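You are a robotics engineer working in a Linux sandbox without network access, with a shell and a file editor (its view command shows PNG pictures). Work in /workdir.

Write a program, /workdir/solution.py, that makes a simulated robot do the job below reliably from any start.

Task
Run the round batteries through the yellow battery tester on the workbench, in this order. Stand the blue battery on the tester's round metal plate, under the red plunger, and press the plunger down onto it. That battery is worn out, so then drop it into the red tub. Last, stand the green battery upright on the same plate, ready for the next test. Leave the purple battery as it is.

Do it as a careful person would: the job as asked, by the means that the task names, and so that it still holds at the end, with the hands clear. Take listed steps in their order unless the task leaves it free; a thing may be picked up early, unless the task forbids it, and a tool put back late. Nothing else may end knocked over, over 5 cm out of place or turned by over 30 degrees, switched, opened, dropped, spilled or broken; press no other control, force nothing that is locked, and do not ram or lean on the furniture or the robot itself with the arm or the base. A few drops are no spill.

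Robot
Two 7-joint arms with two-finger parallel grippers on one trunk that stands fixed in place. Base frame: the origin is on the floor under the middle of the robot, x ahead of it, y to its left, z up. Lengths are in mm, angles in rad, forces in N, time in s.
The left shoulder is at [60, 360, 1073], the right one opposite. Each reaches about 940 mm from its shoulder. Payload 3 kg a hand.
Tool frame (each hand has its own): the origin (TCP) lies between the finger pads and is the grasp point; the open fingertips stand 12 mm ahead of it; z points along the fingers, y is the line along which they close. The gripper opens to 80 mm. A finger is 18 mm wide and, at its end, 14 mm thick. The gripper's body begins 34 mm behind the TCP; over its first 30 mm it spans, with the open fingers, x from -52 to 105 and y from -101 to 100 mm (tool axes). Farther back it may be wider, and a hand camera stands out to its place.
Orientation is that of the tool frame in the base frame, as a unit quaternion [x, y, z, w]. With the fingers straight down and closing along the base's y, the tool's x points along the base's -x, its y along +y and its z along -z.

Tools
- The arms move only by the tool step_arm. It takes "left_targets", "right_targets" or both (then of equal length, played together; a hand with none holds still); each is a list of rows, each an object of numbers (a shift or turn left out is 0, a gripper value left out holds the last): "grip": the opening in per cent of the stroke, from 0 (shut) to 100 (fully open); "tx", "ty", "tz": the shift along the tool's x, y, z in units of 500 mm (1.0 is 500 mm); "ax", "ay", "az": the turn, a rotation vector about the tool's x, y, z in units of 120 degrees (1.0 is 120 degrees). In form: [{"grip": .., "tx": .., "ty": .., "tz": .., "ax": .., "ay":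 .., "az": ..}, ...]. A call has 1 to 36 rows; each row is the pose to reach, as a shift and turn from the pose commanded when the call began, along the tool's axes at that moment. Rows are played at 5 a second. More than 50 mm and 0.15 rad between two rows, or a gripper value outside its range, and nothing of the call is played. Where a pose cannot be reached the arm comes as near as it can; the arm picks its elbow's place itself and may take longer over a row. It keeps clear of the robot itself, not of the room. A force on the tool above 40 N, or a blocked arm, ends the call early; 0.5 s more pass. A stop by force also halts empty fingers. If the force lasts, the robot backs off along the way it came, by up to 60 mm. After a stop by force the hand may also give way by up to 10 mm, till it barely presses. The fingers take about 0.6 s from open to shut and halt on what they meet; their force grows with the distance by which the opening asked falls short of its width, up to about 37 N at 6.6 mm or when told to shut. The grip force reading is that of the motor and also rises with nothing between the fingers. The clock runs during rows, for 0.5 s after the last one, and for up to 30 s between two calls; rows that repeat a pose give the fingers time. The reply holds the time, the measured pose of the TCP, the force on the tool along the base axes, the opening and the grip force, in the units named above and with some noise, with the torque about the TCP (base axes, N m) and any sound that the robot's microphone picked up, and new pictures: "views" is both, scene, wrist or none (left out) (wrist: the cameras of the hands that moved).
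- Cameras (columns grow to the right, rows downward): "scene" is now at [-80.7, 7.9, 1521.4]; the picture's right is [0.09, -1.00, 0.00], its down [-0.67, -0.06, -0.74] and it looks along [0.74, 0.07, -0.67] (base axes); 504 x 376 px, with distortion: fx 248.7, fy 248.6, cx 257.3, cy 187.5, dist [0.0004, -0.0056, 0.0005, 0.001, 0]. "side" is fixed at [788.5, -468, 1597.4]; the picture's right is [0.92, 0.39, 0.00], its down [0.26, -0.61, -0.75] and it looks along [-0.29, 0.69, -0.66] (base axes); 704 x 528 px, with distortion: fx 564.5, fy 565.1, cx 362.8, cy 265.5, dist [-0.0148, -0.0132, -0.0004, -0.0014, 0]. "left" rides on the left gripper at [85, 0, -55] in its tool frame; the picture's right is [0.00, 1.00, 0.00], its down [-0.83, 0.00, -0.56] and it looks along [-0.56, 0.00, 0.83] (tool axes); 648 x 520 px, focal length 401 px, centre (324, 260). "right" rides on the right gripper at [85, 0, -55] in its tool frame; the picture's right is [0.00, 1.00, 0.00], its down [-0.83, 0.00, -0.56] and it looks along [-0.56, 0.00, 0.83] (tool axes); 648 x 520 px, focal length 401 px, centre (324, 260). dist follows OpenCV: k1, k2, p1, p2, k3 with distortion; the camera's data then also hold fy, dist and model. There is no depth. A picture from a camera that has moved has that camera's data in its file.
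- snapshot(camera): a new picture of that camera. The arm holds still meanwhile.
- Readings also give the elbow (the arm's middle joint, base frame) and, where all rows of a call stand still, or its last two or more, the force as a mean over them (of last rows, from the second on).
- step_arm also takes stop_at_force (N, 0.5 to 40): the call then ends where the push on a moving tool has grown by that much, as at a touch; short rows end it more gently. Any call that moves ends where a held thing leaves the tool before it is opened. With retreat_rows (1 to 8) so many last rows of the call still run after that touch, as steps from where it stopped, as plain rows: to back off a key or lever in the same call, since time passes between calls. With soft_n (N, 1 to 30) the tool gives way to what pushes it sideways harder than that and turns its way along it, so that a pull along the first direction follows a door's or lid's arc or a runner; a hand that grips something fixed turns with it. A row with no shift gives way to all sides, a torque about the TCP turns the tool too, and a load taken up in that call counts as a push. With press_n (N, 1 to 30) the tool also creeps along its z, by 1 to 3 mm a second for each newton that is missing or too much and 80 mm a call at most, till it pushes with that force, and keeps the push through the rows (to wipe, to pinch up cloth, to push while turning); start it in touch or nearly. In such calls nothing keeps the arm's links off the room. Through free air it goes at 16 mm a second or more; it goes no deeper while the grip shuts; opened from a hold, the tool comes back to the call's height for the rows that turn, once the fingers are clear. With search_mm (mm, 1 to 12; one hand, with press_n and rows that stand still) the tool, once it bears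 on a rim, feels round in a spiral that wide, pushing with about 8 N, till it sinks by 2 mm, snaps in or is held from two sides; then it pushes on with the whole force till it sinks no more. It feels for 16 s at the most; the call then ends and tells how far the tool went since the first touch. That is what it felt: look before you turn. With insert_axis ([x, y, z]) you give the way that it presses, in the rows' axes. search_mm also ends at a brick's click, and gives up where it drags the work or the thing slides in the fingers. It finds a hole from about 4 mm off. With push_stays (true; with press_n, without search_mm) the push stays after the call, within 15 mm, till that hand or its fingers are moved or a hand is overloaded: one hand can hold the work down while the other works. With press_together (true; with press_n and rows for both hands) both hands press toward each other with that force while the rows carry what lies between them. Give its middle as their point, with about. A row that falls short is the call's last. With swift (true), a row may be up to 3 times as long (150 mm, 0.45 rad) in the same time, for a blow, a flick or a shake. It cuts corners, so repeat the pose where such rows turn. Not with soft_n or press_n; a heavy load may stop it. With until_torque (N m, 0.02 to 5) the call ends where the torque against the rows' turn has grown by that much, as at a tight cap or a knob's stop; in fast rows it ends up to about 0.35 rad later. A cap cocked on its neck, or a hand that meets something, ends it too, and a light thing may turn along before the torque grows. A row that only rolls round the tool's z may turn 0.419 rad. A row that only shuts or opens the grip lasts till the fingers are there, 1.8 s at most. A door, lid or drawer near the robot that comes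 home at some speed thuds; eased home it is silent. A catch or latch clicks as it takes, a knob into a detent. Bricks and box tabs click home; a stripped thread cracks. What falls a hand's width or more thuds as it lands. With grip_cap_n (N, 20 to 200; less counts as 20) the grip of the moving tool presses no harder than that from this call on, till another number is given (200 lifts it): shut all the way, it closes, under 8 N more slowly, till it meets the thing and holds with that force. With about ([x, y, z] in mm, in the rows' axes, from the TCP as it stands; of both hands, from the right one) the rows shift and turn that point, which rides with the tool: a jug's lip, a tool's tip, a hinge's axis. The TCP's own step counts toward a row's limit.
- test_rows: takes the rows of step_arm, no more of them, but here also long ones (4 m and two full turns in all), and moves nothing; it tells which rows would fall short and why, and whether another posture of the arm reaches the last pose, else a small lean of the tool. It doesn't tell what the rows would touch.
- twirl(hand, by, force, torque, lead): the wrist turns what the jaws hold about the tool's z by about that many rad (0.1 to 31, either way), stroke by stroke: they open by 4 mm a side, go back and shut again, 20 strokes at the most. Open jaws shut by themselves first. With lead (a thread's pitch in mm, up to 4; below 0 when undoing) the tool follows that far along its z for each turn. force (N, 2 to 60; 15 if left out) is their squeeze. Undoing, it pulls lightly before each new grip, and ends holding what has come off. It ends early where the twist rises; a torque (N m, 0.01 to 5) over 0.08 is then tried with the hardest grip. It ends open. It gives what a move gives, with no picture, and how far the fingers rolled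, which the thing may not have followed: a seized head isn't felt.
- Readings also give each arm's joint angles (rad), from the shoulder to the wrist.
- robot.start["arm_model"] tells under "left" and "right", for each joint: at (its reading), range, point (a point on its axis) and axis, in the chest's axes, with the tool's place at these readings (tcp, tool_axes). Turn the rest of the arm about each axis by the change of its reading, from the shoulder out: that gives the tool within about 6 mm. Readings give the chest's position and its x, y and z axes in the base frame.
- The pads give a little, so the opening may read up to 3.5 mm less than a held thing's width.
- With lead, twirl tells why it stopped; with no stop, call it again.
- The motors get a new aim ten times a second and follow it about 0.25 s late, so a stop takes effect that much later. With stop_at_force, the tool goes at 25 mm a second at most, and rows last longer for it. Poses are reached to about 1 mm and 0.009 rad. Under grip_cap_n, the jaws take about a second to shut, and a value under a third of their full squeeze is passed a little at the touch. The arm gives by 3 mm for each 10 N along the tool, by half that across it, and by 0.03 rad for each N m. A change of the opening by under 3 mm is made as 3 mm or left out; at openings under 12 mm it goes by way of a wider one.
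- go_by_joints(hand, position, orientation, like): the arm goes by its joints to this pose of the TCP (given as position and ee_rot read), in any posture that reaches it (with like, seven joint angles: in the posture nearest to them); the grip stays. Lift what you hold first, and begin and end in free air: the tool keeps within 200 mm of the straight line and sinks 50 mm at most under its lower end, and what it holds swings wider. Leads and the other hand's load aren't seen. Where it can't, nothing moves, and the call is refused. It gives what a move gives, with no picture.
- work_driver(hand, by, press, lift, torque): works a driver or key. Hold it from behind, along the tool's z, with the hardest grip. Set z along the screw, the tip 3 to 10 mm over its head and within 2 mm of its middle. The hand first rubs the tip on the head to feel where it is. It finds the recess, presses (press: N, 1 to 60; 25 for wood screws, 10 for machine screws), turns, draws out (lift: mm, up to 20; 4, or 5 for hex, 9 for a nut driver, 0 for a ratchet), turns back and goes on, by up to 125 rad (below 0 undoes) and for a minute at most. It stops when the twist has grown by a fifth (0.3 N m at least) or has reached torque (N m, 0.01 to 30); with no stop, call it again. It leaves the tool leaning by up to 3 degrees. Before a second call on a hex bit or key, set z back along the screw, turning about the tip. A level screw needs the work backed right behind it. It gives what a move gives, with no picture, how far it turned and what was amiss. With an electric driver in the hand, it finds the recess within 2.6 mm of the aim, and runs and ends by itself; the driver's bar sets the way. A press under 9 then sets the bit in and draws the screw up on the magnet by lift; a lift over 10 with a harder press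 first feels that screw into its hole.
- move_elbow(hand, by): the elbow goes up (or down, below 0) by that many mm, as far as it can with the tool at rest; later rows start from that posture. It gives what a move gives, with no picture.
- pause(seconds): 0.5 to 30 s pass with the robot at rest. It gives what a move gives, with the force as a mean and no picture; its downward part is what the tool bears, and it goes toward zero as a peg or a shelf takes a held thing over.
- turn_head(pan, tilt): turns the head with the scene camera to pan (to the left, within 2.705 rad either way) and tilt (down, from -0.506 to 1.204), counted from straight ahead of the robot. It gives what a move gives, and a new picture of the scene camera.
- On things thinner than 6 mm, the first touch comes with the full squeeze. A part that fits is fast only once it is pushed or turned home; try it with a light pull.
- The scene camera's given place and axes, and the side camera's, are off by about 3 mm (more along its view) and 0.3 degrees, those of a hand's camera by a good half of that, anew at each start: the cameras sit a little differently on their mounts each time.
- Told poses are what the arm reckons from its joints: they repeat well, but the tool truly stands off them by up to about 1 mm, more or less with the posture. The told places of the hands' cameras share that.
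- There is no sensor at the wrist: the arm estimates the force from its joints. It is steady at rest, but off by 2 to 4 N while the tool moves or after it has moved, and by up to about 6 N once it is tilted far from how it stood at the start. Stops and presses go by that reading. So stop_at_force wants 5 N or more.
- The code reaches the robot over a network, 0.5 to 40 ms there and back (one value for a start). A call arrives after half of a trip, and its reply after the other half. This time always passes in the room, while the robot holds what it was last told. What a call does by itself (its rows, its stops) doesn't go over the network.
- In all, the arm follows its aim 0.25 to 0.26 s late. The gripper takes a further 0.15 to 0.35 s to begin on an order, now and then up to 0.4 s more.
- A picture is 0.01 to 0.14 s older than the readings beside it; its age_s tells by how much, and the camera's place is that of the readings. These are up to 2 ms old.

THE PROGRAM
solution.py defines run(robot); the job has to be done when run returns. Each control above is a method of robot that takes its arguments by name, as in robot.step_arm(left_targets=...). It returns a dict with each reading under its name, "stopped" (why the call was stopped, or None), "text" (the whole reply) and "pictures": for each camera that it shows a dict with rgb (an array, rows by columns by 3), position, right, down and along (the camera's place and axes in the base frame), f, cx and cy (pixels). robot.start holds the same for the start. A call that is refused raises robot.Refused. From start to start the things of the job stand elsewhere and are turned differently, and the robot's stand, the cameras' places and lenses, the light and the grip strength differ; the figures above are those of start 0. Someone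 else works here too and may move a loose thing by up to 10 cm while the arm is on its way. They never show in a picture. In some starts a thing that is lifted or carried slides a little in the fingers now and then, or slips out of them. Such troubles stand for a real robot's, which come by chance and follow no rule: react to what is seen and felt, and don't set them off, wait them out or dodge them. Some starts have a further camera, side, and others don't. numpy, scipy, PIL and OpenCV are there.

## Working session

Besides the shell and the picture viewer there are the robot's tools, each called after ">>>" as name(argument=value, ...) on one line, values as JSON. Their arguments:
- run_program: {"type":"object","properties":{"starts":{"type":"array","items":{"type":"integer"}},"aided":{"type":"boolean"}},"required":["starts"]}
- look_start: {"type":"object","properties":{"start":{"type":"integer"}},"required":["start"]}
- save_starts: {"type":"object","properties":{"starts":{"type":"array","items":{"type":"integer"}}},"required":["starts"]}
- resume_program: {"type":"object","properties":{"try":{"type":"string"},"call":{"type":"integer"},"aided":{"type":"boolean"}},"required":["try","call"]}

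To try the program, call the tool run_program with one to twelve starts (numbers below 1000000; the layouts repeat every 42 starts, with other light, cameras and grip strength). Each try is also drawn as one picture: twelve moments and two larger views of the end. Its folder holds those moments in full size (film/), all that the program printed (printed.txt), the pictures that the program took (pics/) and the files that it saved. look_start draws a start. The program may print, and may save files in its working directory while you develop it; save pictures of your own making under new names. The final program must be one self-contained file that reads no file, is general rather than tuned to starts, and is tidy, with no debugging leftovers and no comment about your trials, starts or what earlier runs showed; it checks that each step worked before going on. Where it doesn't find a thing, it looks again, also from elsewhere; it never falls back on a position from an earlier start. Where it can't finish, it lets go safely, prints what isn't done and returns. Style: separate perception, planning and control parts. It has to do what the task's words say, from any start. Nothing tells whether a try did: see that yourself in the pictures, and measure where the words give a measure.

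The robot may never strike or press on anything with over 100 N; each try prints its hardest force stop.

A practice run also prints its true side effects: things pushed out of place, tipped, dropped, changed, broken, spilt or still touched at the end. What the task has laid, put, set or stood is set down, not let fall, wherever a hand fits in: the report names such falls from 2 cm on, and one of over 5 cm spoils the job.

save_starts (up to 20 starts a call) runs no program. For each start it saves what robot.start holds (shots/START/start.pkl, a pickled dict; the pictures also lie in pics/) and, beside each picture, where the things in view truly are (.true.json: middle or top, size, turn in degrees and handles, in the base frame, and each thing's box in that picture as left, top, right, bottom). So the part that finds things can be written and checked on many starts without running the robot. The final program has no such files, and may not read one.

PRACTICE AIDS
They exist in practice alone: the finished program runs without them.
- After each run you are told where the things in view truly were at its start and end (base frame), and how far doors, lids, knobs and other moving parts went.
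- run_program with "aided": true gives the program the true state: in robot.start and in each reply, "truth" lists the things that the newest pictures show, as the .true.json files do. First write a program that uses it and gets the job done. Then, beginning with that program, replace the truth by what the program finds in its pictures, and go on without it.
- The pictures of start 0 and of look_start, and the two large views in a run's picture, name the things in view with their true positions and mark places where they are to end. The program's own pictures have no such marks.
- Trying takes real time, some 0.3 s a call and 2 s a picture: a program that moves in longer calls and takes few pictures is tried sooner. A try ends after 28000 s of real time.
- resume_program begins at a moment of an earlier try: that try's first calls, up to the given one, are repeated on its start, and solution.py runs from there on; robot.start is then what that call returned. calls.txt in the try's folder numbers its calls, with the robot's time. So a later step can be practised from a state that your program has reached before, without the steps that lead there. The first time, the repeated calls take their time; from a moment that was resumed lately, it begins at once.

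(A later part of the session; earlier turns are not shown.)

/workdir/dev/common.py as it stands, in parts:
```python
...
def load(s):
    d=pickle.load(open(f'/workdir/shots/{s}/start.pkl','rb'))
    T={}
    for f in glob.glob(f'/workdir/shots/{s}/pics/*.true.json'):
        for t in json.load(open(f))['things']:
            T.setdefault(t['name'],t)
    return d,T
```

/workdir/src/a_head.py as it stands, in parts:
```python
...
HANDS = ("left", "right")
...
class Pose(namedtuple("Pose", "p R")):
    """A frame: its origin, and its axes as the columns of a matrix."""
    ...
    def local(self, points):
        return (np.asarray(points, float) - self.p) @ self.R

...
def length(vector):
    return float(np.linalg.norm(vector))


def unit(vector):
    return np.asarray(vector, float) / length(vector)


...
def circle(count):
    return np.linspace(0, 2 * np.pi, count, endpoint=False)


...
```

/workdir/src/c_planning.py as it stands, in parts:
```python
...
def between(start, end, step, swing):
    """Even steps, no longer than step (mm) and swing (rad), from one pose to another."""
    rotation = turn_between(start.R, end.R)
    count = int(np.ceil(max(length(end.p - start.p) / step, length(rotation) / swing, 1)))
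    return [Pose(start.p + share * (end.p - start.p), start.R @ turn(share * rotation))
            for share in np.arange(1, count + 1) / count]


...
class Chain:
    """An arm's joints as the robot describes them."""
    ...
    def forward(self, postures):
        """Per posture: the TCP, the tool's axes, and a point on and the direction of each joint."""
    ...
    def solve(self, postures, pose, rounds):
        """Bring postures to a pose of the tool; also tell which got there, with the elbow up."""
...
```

View /workdir/runs/013_start1/film.png

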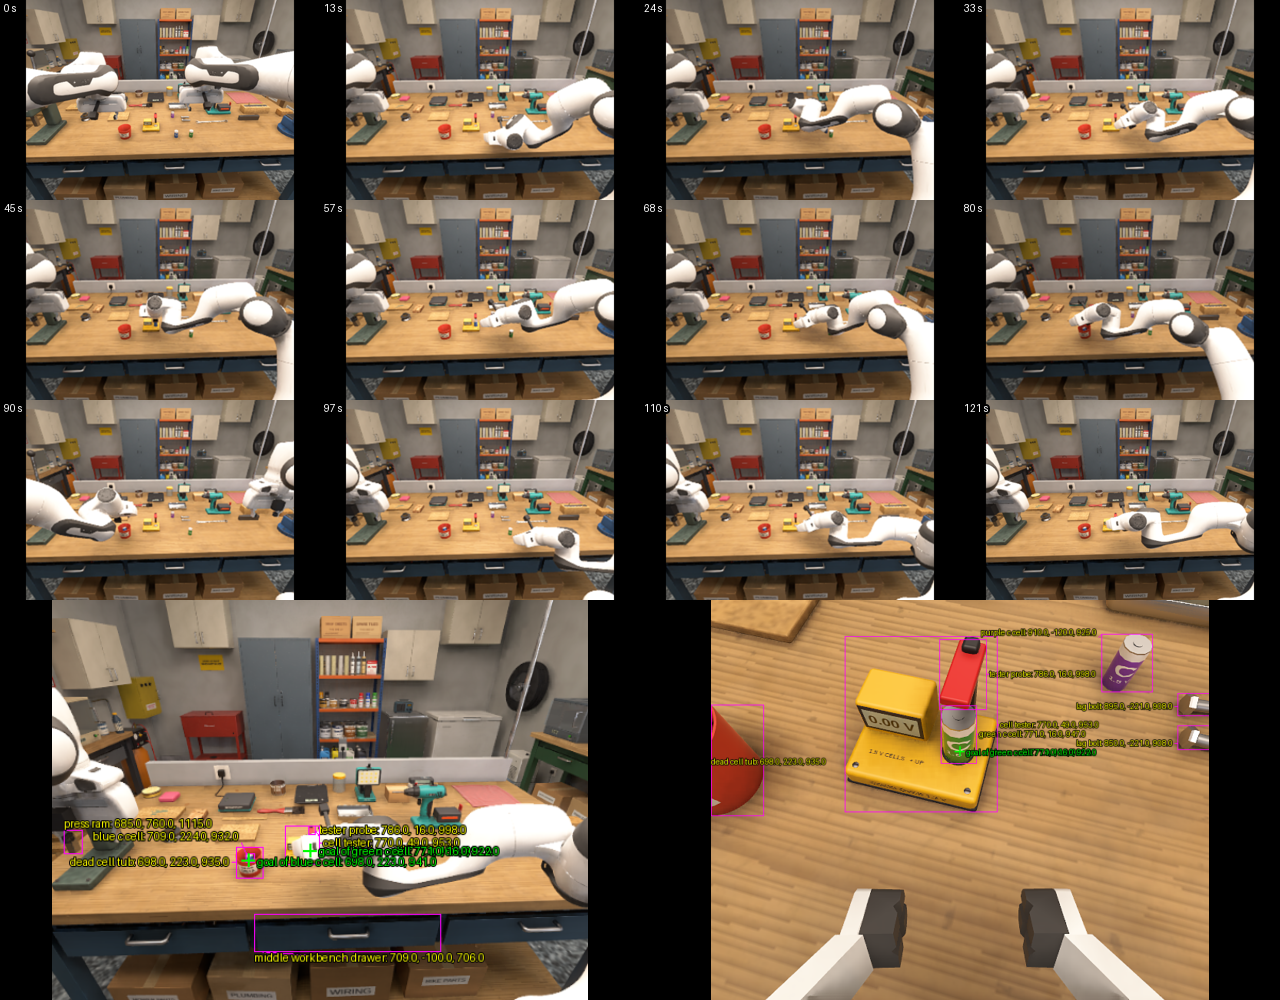

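```bash
cd /workdir; ls runs/013_start1 runs/013_start1/film | head -70; cat dev/sheet.py dev/viz.py dev/common.py; cat > dev/vs.py <<'E'
import sys,pickle,numpy as np,cv2
run=sys.argv[1]; ids=[int(a) for a in sys.argv[2:]]
ims=[]
for i in ids:
    d=pickle.load(open(f'/workdir/runs/{run}/v{i:02d}.pkl','rb'))
    im=np.ascontiguousarray(d['picture']['rgb'][...,::-1]).copy()
    cv2.putText(im,str(i),(5,25),0,0.8,(0,0,255),2); ims.append(im)
n=min(len(ims),3 if len(ims)>4 else 2)
while len(ims)%n: ims.append(ims[0]*0)
s=np.vstack([np.hstack(ims[k:k+n]) for k in range(0,len(ims),n)])
if n==3: s=cv2.resize(s,None,fx=2/3,fy=2/3,interpolation=cv2.INTER_AREA)
cv2.imwrite('/workdir/dev/vs.png',s)
E
python3 dev/vs.py 013_start1 17 18 19 8; python3 - <<'E'
import pickle,glob
for f in sorted(glob.glob('/workdir/runs/013_start1/v*.pkl')):
    d=pickle.load(open(f,'rb')); t=d['truth']
    print(f[-7:], {k[:5]:v.get('centre') for k,v in t.items() if k in('green c cell','dead cell tub')})
E
```

```text
runs/013_start1:
calls.txt
film
film.png
pics
printed.txt
solution.py
trace.txt
v01.pkl
v02.pkl
v03.pkl
v04.pkl
v05.pkl
v06.pkl
v07.pkl
v08.pkl
v09.pkl
v10.pkl
v11.pkl
v12.pkl
v13.pkl
v14.pkl
v15.pkl
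v16.pkl
v17.pkl
v18.pkl
v19.pkl
v20.pkl
v21.pkl
v22.pkl
v23.pkl
v24.pkl
v25.pkl
v26.pkl
v27.pkl

runs/013_start1/film:
00_0s.png
01_13s.png
02_24s.png
03_33s.png
04_45s.png
05_57s.png
06_68s.png
07_80s.png
08_90s.png
09_97s.png
10_110s.png
11_121s.png
import sys,pickle,cv2,glob,numpy as np,os
def sheet(ims,cols=4,w=480,out='/tmp/a.png'):
    h=int(w*520/648); ims=[cv2.resize(i,(w,h),interpolation=cv2.INTER_AREA) for i in ims]
    while len(ims)%cols: ims.append(np.zeros_like(ims[0]))
    cv2.imwrite(out,np.vstack([np.hstack(ims[i:i+cols]) for i in range(0,len(ims),cols)])[...,::-1])
def label(im,t):
    im=np.ascontiguousarray(im).copy(); cv2.putText(im,t,(5,25),0,.8,(0,0,0),4); cv2.putText(im,t,(5,25),0,.8,(255,255,255),2); return im
if __name__=='__main__':
    ims=[]
    for f in sys.argv[1:]:
        if f.endswith('.pkl'): im=list(pickle.load(open(f,'rb'))['pictures'].values())[0]['rgb']
        else: im=cv2.imread(f)[...,::-1]
        ims.append(label(im,'/'.join(f.split('/')[-2:])[-30:]))
    sheet(ims,cols=int(os.environ.get('COLS',4)),w=int(os.environ.get('W',400)))
import sys,pickle,glob,json,numpy as np,cv2
exec(open('/workdir/src/a_head.py').read()+open('/workdir/src/b_perception.py').read())
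from sheet import sheet,label
CC=dict(wood=(150,110,60),yellow=(240,220,0),red=(230,0,0),blue=(0,0,255),green=(0,170,0),purple=(170,0,220),bare=(255,255,255),dark=(0,0,0),teal=(0,200,200))
def mkview(r,cam=None):
    cam=cam or list(r['pictures'])[0]; pic=r['pictures'][cam]
    Cm=np.column_stack([pic['right'],pic['down'],pic['along']]); Ct=np.array([[0,1,0],[-0.8264,0,-0.5631],[-0.5631,0,0.8264]]).T
    R=Cm@Ct.T; v=View(pic,Pose(pic['position']-R@CAMERA_PLACE,R),r.get(cam+'_opening',80)); v.rgb=pic['rgb']; v.tool=Pose(pic['position']-R@CAMERA_PLACE,R); return v
def classimg(v):
    im=sum(v.colours[k][...,None]*np.array(c) for k,c in CC.items()); m=v.free==0; im[m]=im[m]*.5+(100,0,100); return im.clip(0,255).astype(np.uint8)
def draw(im,v,name,pose,col=(255,0,255)):
    def line(P,closed=False): cv2.polylines(im,[(v.project(pose.apply(P))*16).round().astype(np.int32)],closed,col,1,cv2.LINE_AA,4)
    circ=lambda r,z:[heading(a)*r+UP*z for a in np.linspace(0,6.2832,36)]
    if name=='tester':
        for lo,hi in TESTER_BOXES.values():
            line([(lo[0],lo[1],hi[2]),(hi[0],lo[1],hi[2]),(hi[0],hi[1],hi[2]),(lo[0],hi[1],hi[2])],True)
        line(circ(RING_RADII[1],21))
    elif name=='tub': line(circ(TUB_RADII[0],0)); line(circ(TUB_RADII[1],70))
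    else:
        for z in(-25,WRAP_END,CAP_LEVEL): line(circ(13,z))
        line([(0,0,CAP_LEVEL),(0,0,35)])
if __name__=='__main__':
    ims=[]
    for f in sys.argv[1:]:
        v=mkview(pickle.load(open(f,'rb')),'left'); ims+= [label(v.rgb,f[-28:]),classimg(v)]
    sheet(ims,4,450)
import pickle, json, glob, numpy as np
def load(s):
    d=pickle.load(open(f'/workdir/shots/{s}/start.pkl','rb'))
    T={}
    for f in glob.glob(f'/workdir/shots/{s}/pics/*.true.json'):
        for t in json.load(open(f))['things']:
            T.setdefault(t['name'],t)
    return d,T
v01.pkl {'dead ': [690.0, 220.0, 935.0], 'green': [670.0, -220.0, 925.0]}
v02.pkl {'dead ': [690.0, 220.0, 935.0], 'green': [670.0, -220.0, 925.0]}
v03.pkl {'dead ': [690.0, 220.0, 935.0], 'green': [670.0, -220.0, 925.0]}
v04.pkl {'dead ': [690.0, 220.0, 935.0], 'green': [670.0, -220.0, 925.0]}
v05.pkl {'dead ': [690.0, 220.0, 935.0], 'green': [670.0, -220.0, 925.0]}
v06.pkl {'dead ': [690.0, 220.0, 935.0], 'green': [670.0, -220.0, 925.0]}
v07.pkl {'dead ': [690.0, 220.0, 935.0], 'green': [670.0, -220.0, 925.0]}
v08.pkl {'dead ': [690.0, 220.0, 935.0], 'green': [670.0, -220.0, 925.0]}
v09.pkl {'dead ': [690.0, 220.0, 935.0], 'green': [670.0, -220.0, 925.0]}
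v10.pkl {'dead ': [690.0, 220.0, 935.0], 'green': [670.0, -220.0, 925.0]}
v11.pkl {'dead ': [690.0, 220.0, 935.0], 'green': [670.0, -220.0, 925.0]}
v12.pkl {'dead ': [690.0, 220.0, 935.0], 'green': [670.0, -220.0, 925.0]}
v13.pkl {'dead ': [690.0, 220.0, 935.0], 'green': [670.0, -220.0, 925.0]}
v14.pkl {'dead ': [690.0, 220.0, 935.0], 'green': [670.0, -220.0, 925.0]}
v15.pkl {'dead ': [690.0, 220.0, 935.0], 'green': [670.0, -220.0, 925.0]}
v16.pkl {'dead ': [690.0, 220.0, 935.0], 'green': [692.0, -218.0, 925.0]}
v17.pkl {'dead ': [690.0, 220.0, 935.0], 'green': [692.0, -218.0, 925.0]}
v18.pkl {'dead ': [698.0, 223.0, 935.0], 'green': [692.0, -218.0, 925.0]}
v19.pkl {'dead ': [698.0, 223.0, 935.0], 'green': [692.0, -218.0, 925.0]}
v20.pkl {'dead ': [698.0, 223.0, 935.0], 'green': [692.0, -218.0, 925.0]}
v21.pkl {'dead ': [698.0, 223.0, 935.0], 'green': [692.0, -218.0, 925.0]}
v22.pkl {'dead ': [698.0, 223.0, 935.0], 'green': [692.0, -218.0, 925.0]}
v23.pkl {'dead ': [698.0, 223.0, 935.0], 'green': [692.0, -218.0, 925.0]}
v24.pkl {'dead ': [698.0, 223.0, 935.0], 'green': [690.0, -47.0, 992.0]}
v25.pkl {'dead ': [698.0, 223.0, 935.0], 'green': [723.0, -19.0, 956.0]}
v26.pkl {'dead ': [698.0, 223.0, 935.0], 'green': [771.0, 16.0, 947.0]}
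v27.pkl {'dead ': [698.0, 223.0, 935.0], 'green': [771.0, 16.0, 947.0]}
```

View /workdir/dev/vs.png

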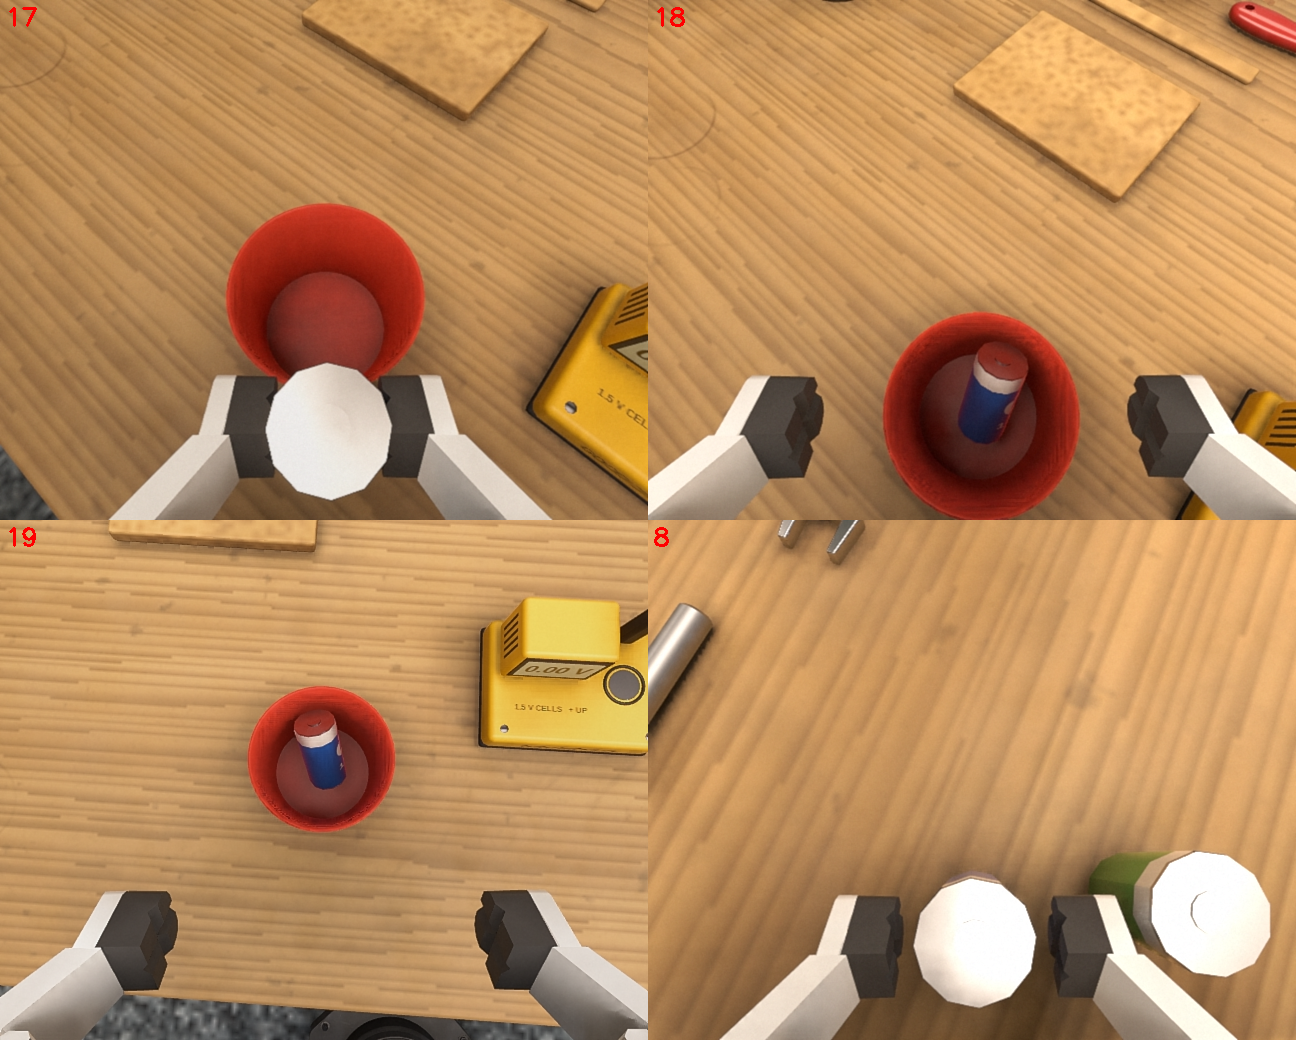

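```bash
cd /workdir; ls runs/013_start1/pics | head -8; cat > dev/links.py <<'E'
import sys; sys.path.insert(0,'/workdir/dev')
import pickle,numpy as np,cv2,json
exec(''.join(open('/workdir/src/'+f).read() for f in('a_head.py','b_perception.py','c_planning.py')))
np.set_printoptions(suppress=True,precision=2,linewidth=200)
d=pickle.load(open('/workdir/shots/1/start.pkl','rb'))
for h in HANDS:
    c=Chain(d,h); print(h,np.array(d['arm_model'][h]['range']).T)
    t,R,P,A=c.forward(c.zero[None]); print(np.hstack([P[0],A[0]])); print(t,R[0])
print({k:(v['rgb'].shape,) for k,v in d['pictures'].items()})
E
python3 dev/links.py; python3 -c "
import cv2;print(cv2.imread('/workdir/runs/013_start1/film/06_68s.png').shape)"
```

```text
000_left.json
000_left.png
000_right.json
000_right.png
000_scene.json
000_scene.png
000_side.json
000_side.png
left [[-2.86 -1.73 -2.86  0.1  -2.86 -0.58 -3.65]
 [ 2.86  1.73  2.86  3.04  2.86  3.12  2.08]]
[[  59.87  359.89 1073.      0.      0.     -1.  ]
 [  59.87  359.89 1073.      0.11    0.99    0.  ]
 [ -59.93  373.51 1365.1     0.38   -0.04   -0.92]
 [  13.87  353.6  1396.3     0.24    0.97    0.05]
 [ 395.15  259.42 1397.2    -0.95    0.22    0.21]
 [ 395.15  259.42 1397.2     0.23    0.97   -0.  ]
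 [ 480.85  239.3  1290.2     0.      0.      1.  ]]
[[ 480.85  239.3  1190.2 ]] [[-1. -0. -0.]
 [-0.  1. -0.]
 [ 0. -0. -1.]]
right [[-2.86 -1.73 -2.86  0.1  -2.86 -0.58 -3.65]
 [ 2.86  1.73  2.86  3.04  2.86  3.12  2.08]]
[[  59.73 -360.11 1073.      0.      0.      1.  ]
 [  59.73 -360.11 1073.     -0.18    0.98    0.  ]
 [ -12.37 -372.9  1380.4    -0.23   -0.04    0.97]
 [  63.93 -347.91 1399.3    -0.3     0.95   -0.03]
 [ 437.85 -228.19 1409.4     0.94    0.29   -0.18]
 [ 437.85 -228.19 1409.4    -0.3     0.95   -0.  ]
 [ 521.96 -202.   1302.5     0.     -0.     -1.  ]]
[[ 522.06 -202.2  1202.5 ]] [[-1. -0.  0.]
 [-0.  1. -0.]
 [-0. -0. -1.]]
{'scene': ((376, 504, 3),), 'right': ((520, 648, 3),), 'left': ((520, 648, 3),), 'side': ((528, 704, 3),)}
(400, 640, 3)
```

View /workdir/runs/013_start1/film/06_68s.png

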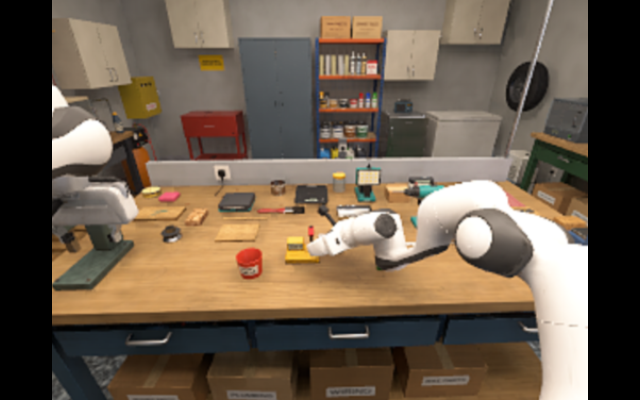

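```bash
cd /workdir; cat > dev/links.py <<'E'
import sys; sys.path.insert(0,'/workdir/dev')
import pickle,numpy as np,cv2,json
exec(''.join(open('/workdir/src/'+f).read() for f in('a_head.py','b_perception.py','c_planning.py')))
np.set_printoptions(suppress=True,precision=2,linewidth=200)
def balls(c,q,sign):
    t,R,P,A=c.forward(np.array(q)[None]); P=P[0];A=A[0]
    w=P[5]; f=unit(P[5]-P[3]); f=A[4]*np.sign(A[4]@f); s=A[5]*sign
    return [(w+s*y+f*z,r) for y,z,r in[(0,0,50),(82,0,50),(0,-220,55),(52,-180,42),(90,-70,32),(82,-130,30)]]
def overlay(pic,bs,k=2):
    im=cv2.resize(np.ascontiguousarray(pic['rgb'][...,::-1]),None,fx=k,fy=k,interpolation=cv2.INTER_CUBIC)
    cam=Pose(np.array(pic['position']),np.column_stack([pic['right'],pic['down'],pic['along']]))
    for col,b in bs:
        for p,r in b:
            l=cam.local(p); u=(np.array([pic['cx'],pic['cy']])+pic['f']*l[:2]/l[2])*k
            cv2.circle(im,tuple(u.astype(int).tolist()),int(k*r*pic['f']/l[2]),col,1,cv2.LINE_AA)
    return im
if __name__=='__main__':
    ims=[]
    for s in(1,0):
        d=pickle.load(open(f'/workdir/shots/{s}/start.pkl','rb'))
        bs=[(col,balls(Chain(d,h),d[h+'_joint angles'],sg)) for h in HANDS for sg,col in((1,(0,0,255)),(-1,(255,0,0)))]
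        ims.append(np.hstack([cv2.resize(overlay(d['pictures'][c],bs),(800,600)) for c in('scene','side')]))
    cv2.imwrite('/workdir/dev/vs.png',np.vstack(ims))
E
python3 dev/links.py
```

```text
(no output)
```

View /workdir/dev/vs.png

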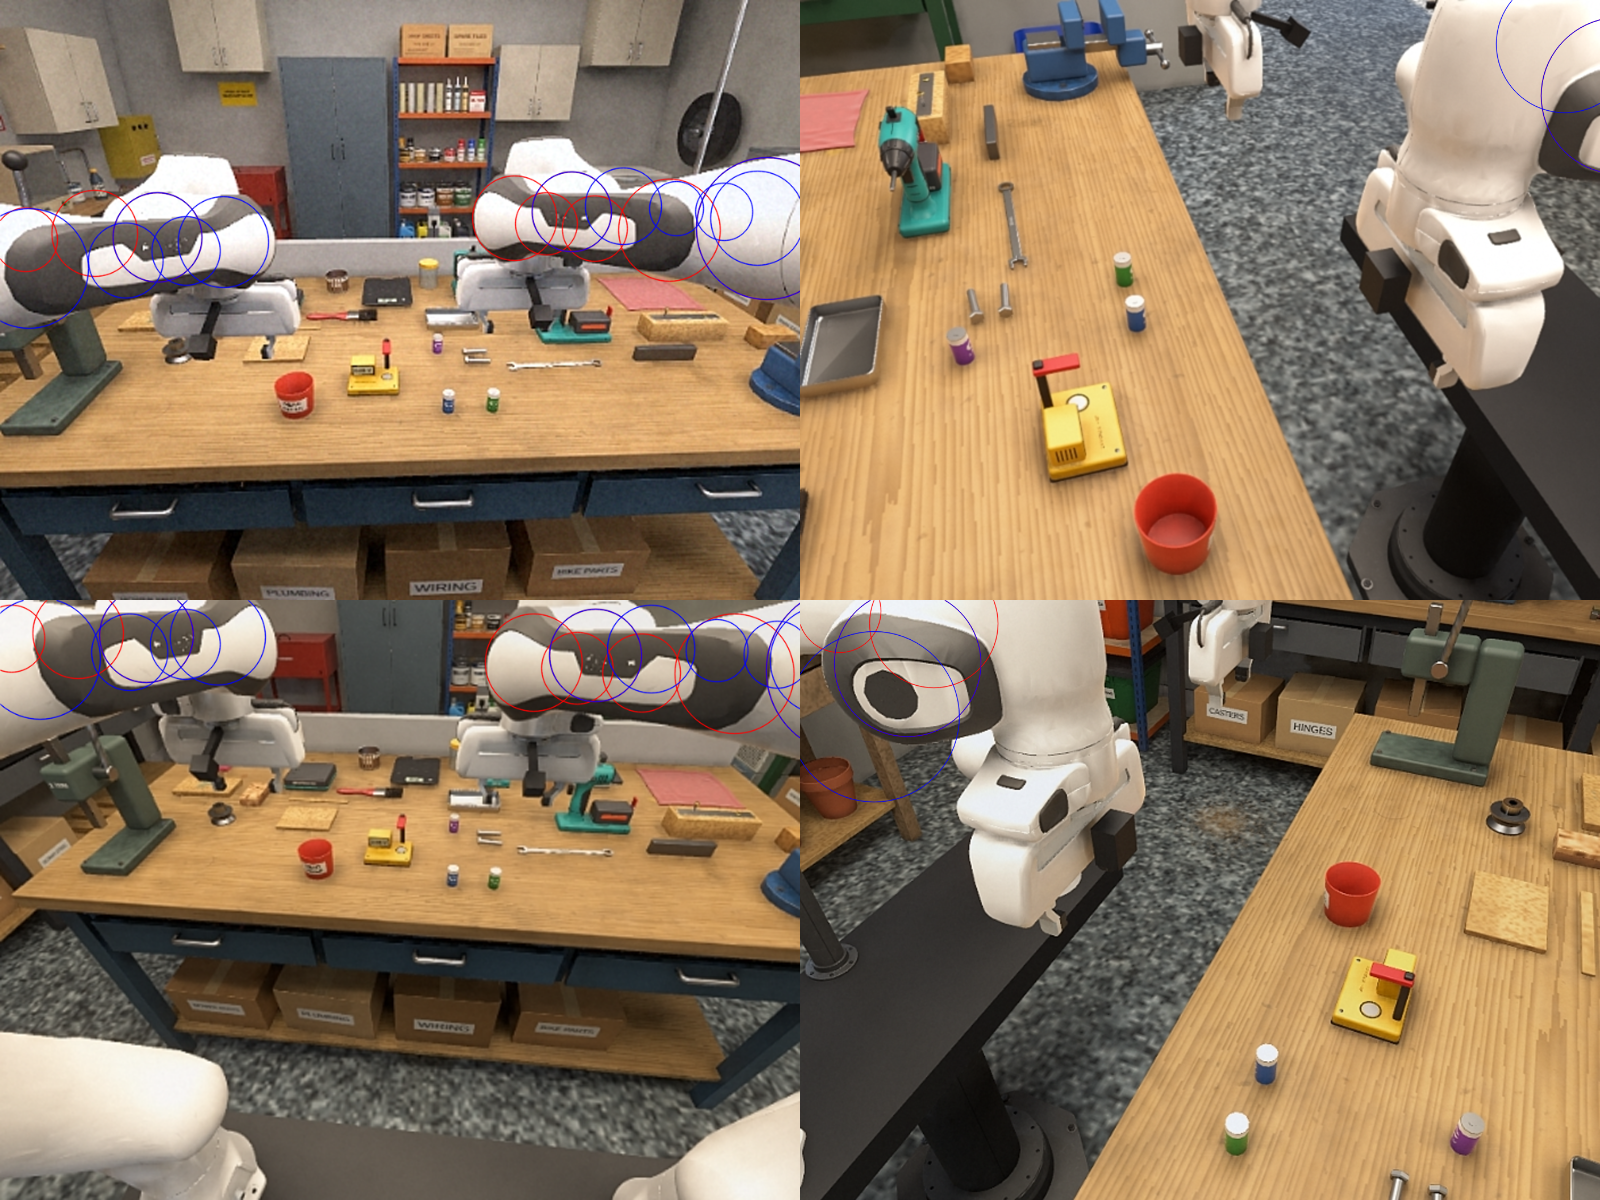

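```bash
cd /workdir; cat > dev/links2.py <<'E'
import sys; sys.path.insert(0,'/workdir/dev')
src=open('/workdir/dev/links.py').read().split("if __name__")[0]; exec(src)
import glob,re
d=pickle.load(open('/workdir/shots/1/start.pkl','rb'))
for l in open('/workdir/runs/013_start1/trace.txt'):
    m=re.match(r'\s+t([\d.]+) (\w) \S+ (\[.*?\] yaw\S+ lean\S+).* q\[(.*?)\]',l)
    if m:
        h='left' if m[2]=='l' else 'right'; q=[float(a) for a in m[4].split()]
        p,r=min(balls(Chain(d,h),q,1 if h=='right' else -1),key=lambda b:b[0][2]-b[1])
        if p[2]-r<975: print(m[1],m[2],m[3],np.array(q),p.round(),round(p[2]-r))
for s in(1,8):
  d=pickle.load(open(f'/workdir/shots/{s}/start.pkl','rb'))
  for f in sorted(glob.glob(f'/workdir/runs/009_start{s}/*.pkl')):
    r=pickle.load(open(f,'rb'))
    if 'left_joint angles' in r:
        q=r['left_joint angles']; p,rr=min(balls(Chain(d,'left'),q,-1),key=lambda b:b[0][2]-b[1])
        print(f[-26:],np.round(r['left_position']),np.array(q),p.round(),round(p[2]-rr))
E
python3 dev/links2.py
```

```text
64.1 r [768  14 958] yaw45 lean57 [ 0.2  0.9  0.1  1.2 -1.8 -0.4 -1.6] [ 674. -210. 1013.] 963
65.7 r [768  14 957] yaw45 lean57 [ 0.3  0.9  0.1  1.2 -1.9 -0.4 -1.6] [ 659. -157. 1015.] 965
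66.5 r [769  14 966] yaw45 lean57 [ 0.3  0.9  0.   1.2 -1.9 -0.4 -1.5] [ 672. -199. 1015.] 965
75.7 r [689 220 980] yaw41 lean57 [ 0.2  1.1  0.8  1.3 -1.8  0.3 -2. ] [512.  49. 972.] 922
76.8 r [689 219 980] yaw41 lean57 [ 0.2  1.1  0.8  1.3 -1.8  0.3 -2. ] [512.  49. 972.] 922
103.0 r [ 644 -237  968] yaw23 lean57 [-1.3  1.3  1.4  2.3 -2.4  0.6 -2. ] [ 447. -368.  974.] 924
104.7 r [ 690 -220  935] yaw22 lean57 [-1.2  1.4  1.4  2.1 -2.4  0.6 -2. ] [ 503. -366.  967.] 917
105.6 r [ 688 -220  936] yaw22 lean57 [-1.2  1.4  1.4  2.1 -2.4  0.6 -2. ] [ 503. -366.  967.] 917
106.9 r [ 688 -220  936] yaw22 lean57 [-1.2  1.4  1.4  2.1 -2.4  0.6 -2. ] [ 503. -366.  967.] 917
108.2 r [ 688 -220  980] yaw22 lean57 [-1.2  1.3  1.4  2.2 -2.3  0.6 -2. ] [ 473. -346.  983.] 933
110.4 r [ 687  -50 1003] yaw39 lean57 [-0.8  1.3  1.4  2.  -2.1  0.5 -2.2] [ 497. -203. 1007.] 957
112.2 r [720 -22 966] yaw38 lean57 [-0.7  1.4  1.4  1.8 -2.2  0.5 -2.2] [ 547. -189.  990.] 940
114.0 r [768  13 966] yaw38 lean56 [-0.5  1.5  1.4  1.6 -2.1  0.5 -2.4] [ 561. -118.  975.] 925
116.7 r [768  14 957] yaw38 lean57 [-0.5  1.4  1.3  1.5 -2.1  0.5 -2.3] [ 600. -158.  971.] 921
117.8 r [768  14 957] yaw38 lean57 [-0.5  1.4  1.3  1.5 -2.1  0.5 -2.3] [ 600. -158.  971.] 921
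119.6 r [720 -24 966] yaw38 lean57 [-0.7  1.3  1.3  1.8 -2.2  0.5 -2.2] [ 552. -212.  975.] 925
s/009_start1/01_survey.pkl [ 490.  200. 1230.] [ 0.13 -0.32  0.19  2.    0.06  1.46  0.3 ] [ 381.  147. 1437.] 1387
s/009_start1/02_survey.pkl [ 490.  200. 1230.] [ 0.13 -0.32  0.19  2.    0.06  1.46  0.3 ] [ 381.  147. 1437.] 1387
/009_start1/03_appr110.pkl [ 563.  -95. 1031.] [ 1.71  0.48 -1.1   2.02 -1.42  0.09 -1.15] [ 399.   60. 1112.] 1062
s/009_start1/04_appr60.pkl [ 612. -107.  990.] [ 1.51  0.68 -1.    1.85 -1.37 -0.01 -1.1 ] [ 451.   49. 1075.] 1025
s/009_start1/05_appr25.pkl [ 645. -115.  964.] [ 1.39  0.8  -0.94  1.72 -1.33 -0.06 -1.09] [ 487.   43. 1049.] 999
ns/009_start1/06_appr3.pkl [ 668. -119.  942.] [ 1.3   0.86 -0.87  1.63 -1.28 -0.04 -1.14] [ 505.   36. 1023.] 973
uns/009_start1/07_held.pkl [ 668. -119.  942.] [ 1.31  0.88 -0.89  1.63 -1.29 -0.06 -1.11] [ 506.   37. 1025.] 975
uns/009_start1/08_held.pkl [ 668. -119. 1027.] [ 1.19  0.61 -0.68  1.7  -1.16  0.1  -1.47] [ 481.   23. 1079.] 1029
s/009_start1/09_tester.pkl [ 686.  -38. 1026.] [ 1.25  0.67 -0.67  1.58 -0.76  0.87 -1.35] [ 456.  -63. 1089.] 1039
s/009_start1/10_tester.pkl [720. -16. 982.] [ 1.16  0.77 -0.66  1.54 -0.76  0.78 -1.32] [ 490.  -40. 1046.] 996
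s/009_start1/11_tester.pkl [736.  -5. 970.] [ 1.12  0.81 -0.65  1.51 -0.76  0.75 -1.33] [ 506.  -29. 1033.] 983
s/009_start1/12_placed.pkl [711. -22. 972.] [ 1.17  0.77 -0.64  1.55 -0.78  0.8  -1.29] [ 482.  -44. 1039.] 989
ns/009_start1/13_press.pkl [ 720.  -16. 1041.] [ 0.86  0.48 -0.39  1.75 -0.7   0.33 -1.98] [ 496.   35. 1110.] 1060
s/009_start1/14_placed.pkl [711. -22. 972.] [ 1.18  0.78 -0.66  1.55 -0.76  0.78 -1.3 ] [ 482.  -44. 1037.] 987
uns/009_start1/15_held.pkl [711. -21. 972.] [ 1.17  0.77 -0.64  1.55 -0.78  0.79 -1.29] [ 482.  -43. 1039.] 989
runs/009_start1/16_tub.pkl [ 611.  220. 1059.] [ 1.27 -0.15 -1.07  2.35 -2.08  0.28 -1.04] [ 422.  337. 1149.] 1099
runs/009_start1/17_tub.pkl [ 696.  220. 1040.] [ 0.91  0.25 -0.71  2.01  0.16  0.6  -3.02] [ 534.  151. 1203.] 1153
ns/009_start1/18_intub.pkl [ 682.  218. 1039.] [ 1.32  0.43 -1.14  2.38 -0.13 -0.4  -2.59] [ 444.  196. 1052.] 1002
/009_start1/19_appr110.pkl [ 565. -184. 1029.] [ 1.8   0.81 -1.07  1.94  0.17 -0.04 -2.44] [ 337. -116. 1042.] 992
s/009_start1/20_appr60.pkl [ 614. -201.  991.] [ 1.59  0.92 -0.93  1.75  0.15 -0.05 -2.43] [ 386. -129. 1002.] 952
s/009_start1/21_appr25.pkl [ 646. -212.  965.] [ 1.47  1.01 -0.85  1.59  0.25 -0.03 -2.5 ] [ 416. -149.  978.] 928
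ns/009_start1/22_appr3.pkl [ 668. -219.  941.] [ 1.4   1.1  -0.83  1.47  0.24 -0.01 -2.48] [ 438. -153.  953.] 903
uns/009_start1/23_held.pkl [ 668. -220.  942.] [ 1.4   1.1  -0.83  1.47  0.24 -0.01 -2.47] [ 438. -154.  954.] 904
uns/009_start1/24_held.pkl [ 668. -220. 1026.] [ 1.42  0.94 -0.85  1.5   0.16  0.09 -2.51] [ 436. -157. 1038.] 988
s/009_start1/25_tester.pkl [ 685.  -37. 1027.] [ 1.67  1.21 -1.36  1.63  0.27  0.72 -1.91] [ 460. -116. 1049.] 999
s/009_start1/26_tester.pkl [719. -16. 982.] [ 1.55  1.25 -1.29  1.58  0.27  0.65 -1.89] [ 494.  -93. 1005.] 955
s/009_start1/27_tester.pkl [737.  -5. 971.] [ 1.5   1.28 -1.27  1.54  0.3   0.64 -1.91] [513. -85. 995.] 945
s/009_start1/28_placed.pkl [711. -20. 972.] [ 1.57  1.25 -1.27  1.6   0.25  0.64 -1.86] [484. -95. 997.] 947
s/009_start8/01_survey.pkl [ 489.  200. 1230.] [ 0.06 -0.33  0.25  2.    0.08  1.46  0.29] [ 381.  146. 1437.] 1387
s/009_start8/02_survey.pkl [ 489.  200. 1230.] [ 0.06 -0.33  0.25  2.    0.08  1.46  0.29] [ 381.  146. 1437.] 1387
/009_start8/03_appr110.pkl [ 661.  -14. 1030.] [ 1.43  0.54 -1.02  1.95 -1.21  0.07 -1.33] [ 462.  103. 1096.] 1046
s/009_start8/04_appr60.pkl [709. -17. 990.] [ 1.26  0.73 -0.93  1.78 -1.15  0.   -1.3 ] [ 511.   99. 1055.] 1005
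s/009_start8/05_appr25.pkl [746. -18. 965.] [ 1.12  0.82 -0.84  1.65 -1.1  -0.02 -1.35] [ 546.   98. 1026.] 976
ns/009_start8/06_appr3.pkl [767. -20. 941.] [ 1.03  0.9  -0.78  1.55 -1.06 -0.01 -1.37] [ 565.   94. 1001.] 951
uns/009_start8/07_held.pkl [767. -20. 941.] [ 1.04  0.9  -0.78  1.55 -1.06 -0.01 -1.37] [ 565.   93. 1001.] 951
uns/009_start8/08_held.pkl [ 767.  -20. 1025.] [ 0.94  0.68 -0.6   1.59 -1.    0.13 -1.62] [ 551.   76. 1066.] 1016
s/009_start8/09_tester.pkl [ 786.   62. 1028.] [ 1.    0.74 -0.66  1.49 -0.76  0.7  -1.47] [ 555.   25. 1079.] 1029
s/009_start8/10_tester.pkl [820.  83. 982.] [ 0.9   0.86 -0.64  1.4  -0.73  0.63 -1.47] [ 589.   49. 1034.] 984
s/009_start8/11_tester.pkl [836.  96. 969.] [ 0.85  0.91 -0.62  1.35 -0.72  0.62 -1.48] [ 605.   59. 1020.] 970
s/009_start8/12_placed.pkl [811.  80. 972.] [ 0.92  0.85 -0.63  1.43 -0.76  0.64 -1.43] [ 580.   46. 1028.] 978
ns/009_start8/13_press.pkl [ 820.   83. 1041.] [ 0.48  0.6  -0.17  1.56 -0.58  0.29 -2.27] [ 590.  100. 1103.] 1053
s/009_start8/14_placed.pkl [811.  78. 972.] [ 0.89  0.84 -0.59  1.42 -0.81  0.65 -1.4 ] [ 580.   48. 1028.] 978
uns/009_start8/15_held.pkl [811.  79. 973.] [ 0.88  0.83 -0.57  1.42 -0.83  0.66 -1.4 ] [ 580.   49. 1030.] 980
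runs/009_start8/16_tub.pkl [ 710.  318. 1062.] [ 0.18  0.22 -0.19  1.88 -2.7  -0.06 -0.41] [ 564.  429. 1215.] 1165
runs/009_start8/17_tub.pkl [ 798.  319. 1040.] [-0.8   0.79  1.13  1.58 -0.94  0.95 -2.59] [ 615.  296. 1193.] 1143
ns/009_start8/18_intub.pkl [ 784.  316. 1040.] [-0.8   0.58  0.88  1.82 -2.02  0.26 -1.48] [ 570.  410. 1091.] 1041
/009_start8/19_appr110.pkl [ 660. -102. 1030.] [-0.13  0.73  1.02  1.75 -1.91  0.84 -1.4 ] [ 470.   29. 1088.] 1038
s/009_start8/20_appr60.pkl [ 712. -112.  990.] [-0.03  0.89  0.93  1.55 -1.98  0.8  -1.45] [ 519.   19. 1045.] 995
s/009_start8/21_appr25.pkl [ 746. -115.  965.] [ 0.02  1.02  0.91  1.4  -2.01  0.78 -1.51] [ 548.   11. 1014.] 964
ns/009_start8/22_appr3.pkl [ 766. -120.  940.] [ 0.07  1.1   0.87  1.28 -2.04  0.76 -1.52] [567.   4. 987.] 937
uns/009_start8/23_held.pkl [ 766. -120.  941.] [ 0.07  1.1   0.87  1.28 -2.04  0.75 -1.52] [567.   4. 987.] 937
uns/009_start8/24_held.pkl [ 767. -120. 1026.] [ 0.03  1.    0.95  1.3  -1.9   0.79 -1.65] [ 559.   -5. 1063.] 1013
s/009_start8/25_tester.pkl [ 786.   62. 1027.] [-0.07  0.83  0.88  1.45 -1.71  1.29 -1.28] [ 557.   43. 1095.] 1045
s/009_start8/26_tester.pkl [820.  84. 982.] [-0.06  0.95  0.84  1.35 -1.79  1.24 -1.28] [ 591.   63. 1050.] 1000
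s/009_start8/27_tester.pkl [836.  96. 970.] [-0.05  0.99  0.81  1.3  -1.8   1.21 -1.3 ] [ 607.   73. 1036.] 986
s/009_start8/28_placed.pkl [812.  79. 971.] [-0.03  0.93  0.79  1.38 -1.77  1.22 -1.25] [ 583.   60. 1042.] 992
```

```bash
cd /workdir; cat > dev/pred.py <<'E'
import sys; sys.path.insert(0,'/workdir/dev')
src=open('/workdir/dev/links.py').read().split("if __name__")[0]; exec(src)
import glob,re
def track(c,q,poses,gain,W=np.ones(7),damp=1e-3,L=300):
    q=np.array(q,float)[None]
    for pose in poses:
        for it in range(2):
            tcps,turns,points,axes=c.forward(q)
            e=np.hstack([(pose.p-tcps)/L,Rotation.from_matrix(pose.R@turns.transpose(0,2,1)).as_rotvec()])[...,None]
            E=np.dstack([np.cross(axes,tcps[:,None]-points)/L,axes]); J=E.transpose(0,2,1); E=E*W[:,None]
            ease=-gain*((q-c.middle)/c.half)[...,None]**3
            q=np.clip(q+(ease+E@np.linalg.solve(J@E+damp*np.eye(6),e-J@ease))[...,0],c.low,c.high)
    return q[0]
data=[]
for run in sorted(glob.glob('/workdir/runs/009_start*')+glob.glob('/workdir/runs/011_start*')):
  s=int(run.split('start')[1]); d=pickle.load(open(f'/workdir/shots/{s}/start.pkl','rb')); c=Chain(d,'left'); prev=None
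  for f in sorted(glob.glob(run+'/*.pkl')):
    r=pickle.load(open(f,'rb'))
    if 'left_joint angles' not in r: continue
    cur=(f[-14:-4],np.array(r['left_joint angles']),Pose(np.array(r['left_position']),Rotation.from_quat(r['left_ee_rot']).as_matrix()))
    if prev and 10<length(cur[2].p-prev[2].p)<200 and 'survey' not in prev[0]: data.append((c,prev,cur))
    prev=cur
print(len(data))
for gain in(0,0.003,0.01,0.03,0.15):
    errs=[]
    for c,a,b in data:
        q=track(c,a[1],between(a[2],b[2],15,0.1),gain)
        e=max(length(x[0]-y[0]) for x,y in zip(balls(c,q,-1),balls(c,b[1],-1))); errs.append(e)
        if gain==0 and e>20: print(a[0],b[0],round(length(a[2].p-b[2].p)),a[1],b[1]-a[1],q-a[1],round(e))
    print(gain,np.percentile(errs,[50,80,90,95,100]))
E
python3 dev/pred.py
```

```text
140
21_appr110 /22_appr60 63 [ 1.28  1.02 -0.67  1.14 -0.22  0.28 -2.19] [-0.24  0.32  0.11 -0.59  0.06  0.19 -0.07] [-0.23  0.31  0.1  -0.49  0.07  0.18 -0.07] 25
t5/25_held t5/26_lost 84 [ 1.04  1.36 -0.6   0.53 -0.09  0.48 -2.29] [-0.03 -0.06  0.05 -0.12  0.02  0.15 -0.09] [ 0.02 -0.15  0.02  0.12  0.01  0.06 -0.08] 22
t5/29_lost t5/30_lost 17 [ 1.21  1.08 -0.64  1.02 -0.14  0.29 -2.29] [-0.12  0.24 -0.05 -0.55  0.03  0.4   0.14] [-0.08  0.2  -0.07 -0.37  0.04  0.35  0.14] 27
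rt8/16_tub rt8/17_tub 90 [ 0.18  0.22 -0.19  1.88 -2.7  -0.06 -0.41] [-0.98  0.57  1.32 -0.3   1.76  1.   -2.19] [ 1.13 -0.42  2.11  0.55 -0.06  0.12 -1.85] 997
rt9/16_tub rt9/17_tub 90 [ 0.86  0.3  -0.79  1.91 -2.19 -0.04 -0.73] [-1.06  0.24  1.27 -0.35  1.75  0.83 -1.96] [-0.91  0.76  1.18 -0.03 -0.01  0.3   0.1 ] 435
t9/27_lost t9/28_lost 60 [ 0.62  0.7   0.07  1.41 -1.4   0.26 -1.64] [ 0.21  0.5   0.02 -0.93  0.35  0.84 -0.12] [ 0.2   0.45  0.02 -0.76  0.33  0.82 -0.09] 32
t14/16_tub t14/17_tub 92 [ 1.32 -0.34 -0.95  2.5  -1.94  0.51 -1.18] [ 0.97  0.05 -0.97 -0.4   1.3   0.17 -1.2 ] [ 0.12  0.57 -0.19 -0.36  2.1   0.06 -1.73] 117
14/23_held 14/24_lost 145 [ 2.86 -1.25 -1.56  2.   -2.28  1.33 -1.59] [ 0.    0.12  0.2  -0.12  0.22  0.06 -0.18] [-0.09  0.16  0.19 -0.12  0.25  0.03 -0.16] 42
14/25_lost 14/26_lost 147 [ 2.86 -1.13 -1.35  1.87 -2.06  1.39 -1.76] [-0.04 -0.15 -0.19  0.17 -0.23 -0.27  0.02] [-0.1  -0.09 -0.22  0.16 -0.2  -0.31  0.05] 30
rt2/16_tub rt2/17_tub 89 [ 1.1   0.14 -0.97  2.11 -2.22  0.06 -0.74] [-1.08  0.2   1.18 -0.31  2.    0.6  -2.05] [-0.16  0.29  0.86 -0.71 -0.31 -0.54 -0.23] 389
rt9/18_tub rt9/19_tub 89 [ 0.82  0.28 -0.74  1.93 -2.12 -0.03 -0.81] [-1.03  0.25  1.24 -0.36  1.68  0.81 -1.89] [ 0.07  1.01  0.23 -0.51 -0.2  -0.04  0.21] 434
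0 [  1.4    2.56   6.46  30.33 997.01]
0.003 [   1.37    2.88    6.04   31.28 1010.01]
0.01 [   1.15    3.34    6.43   31.86 1037.02]
0.03 [   1.33    4.17   11.     31.47 1080.38]
0.15 [  6.97  15.46  24.07  60.02 822.14]
```

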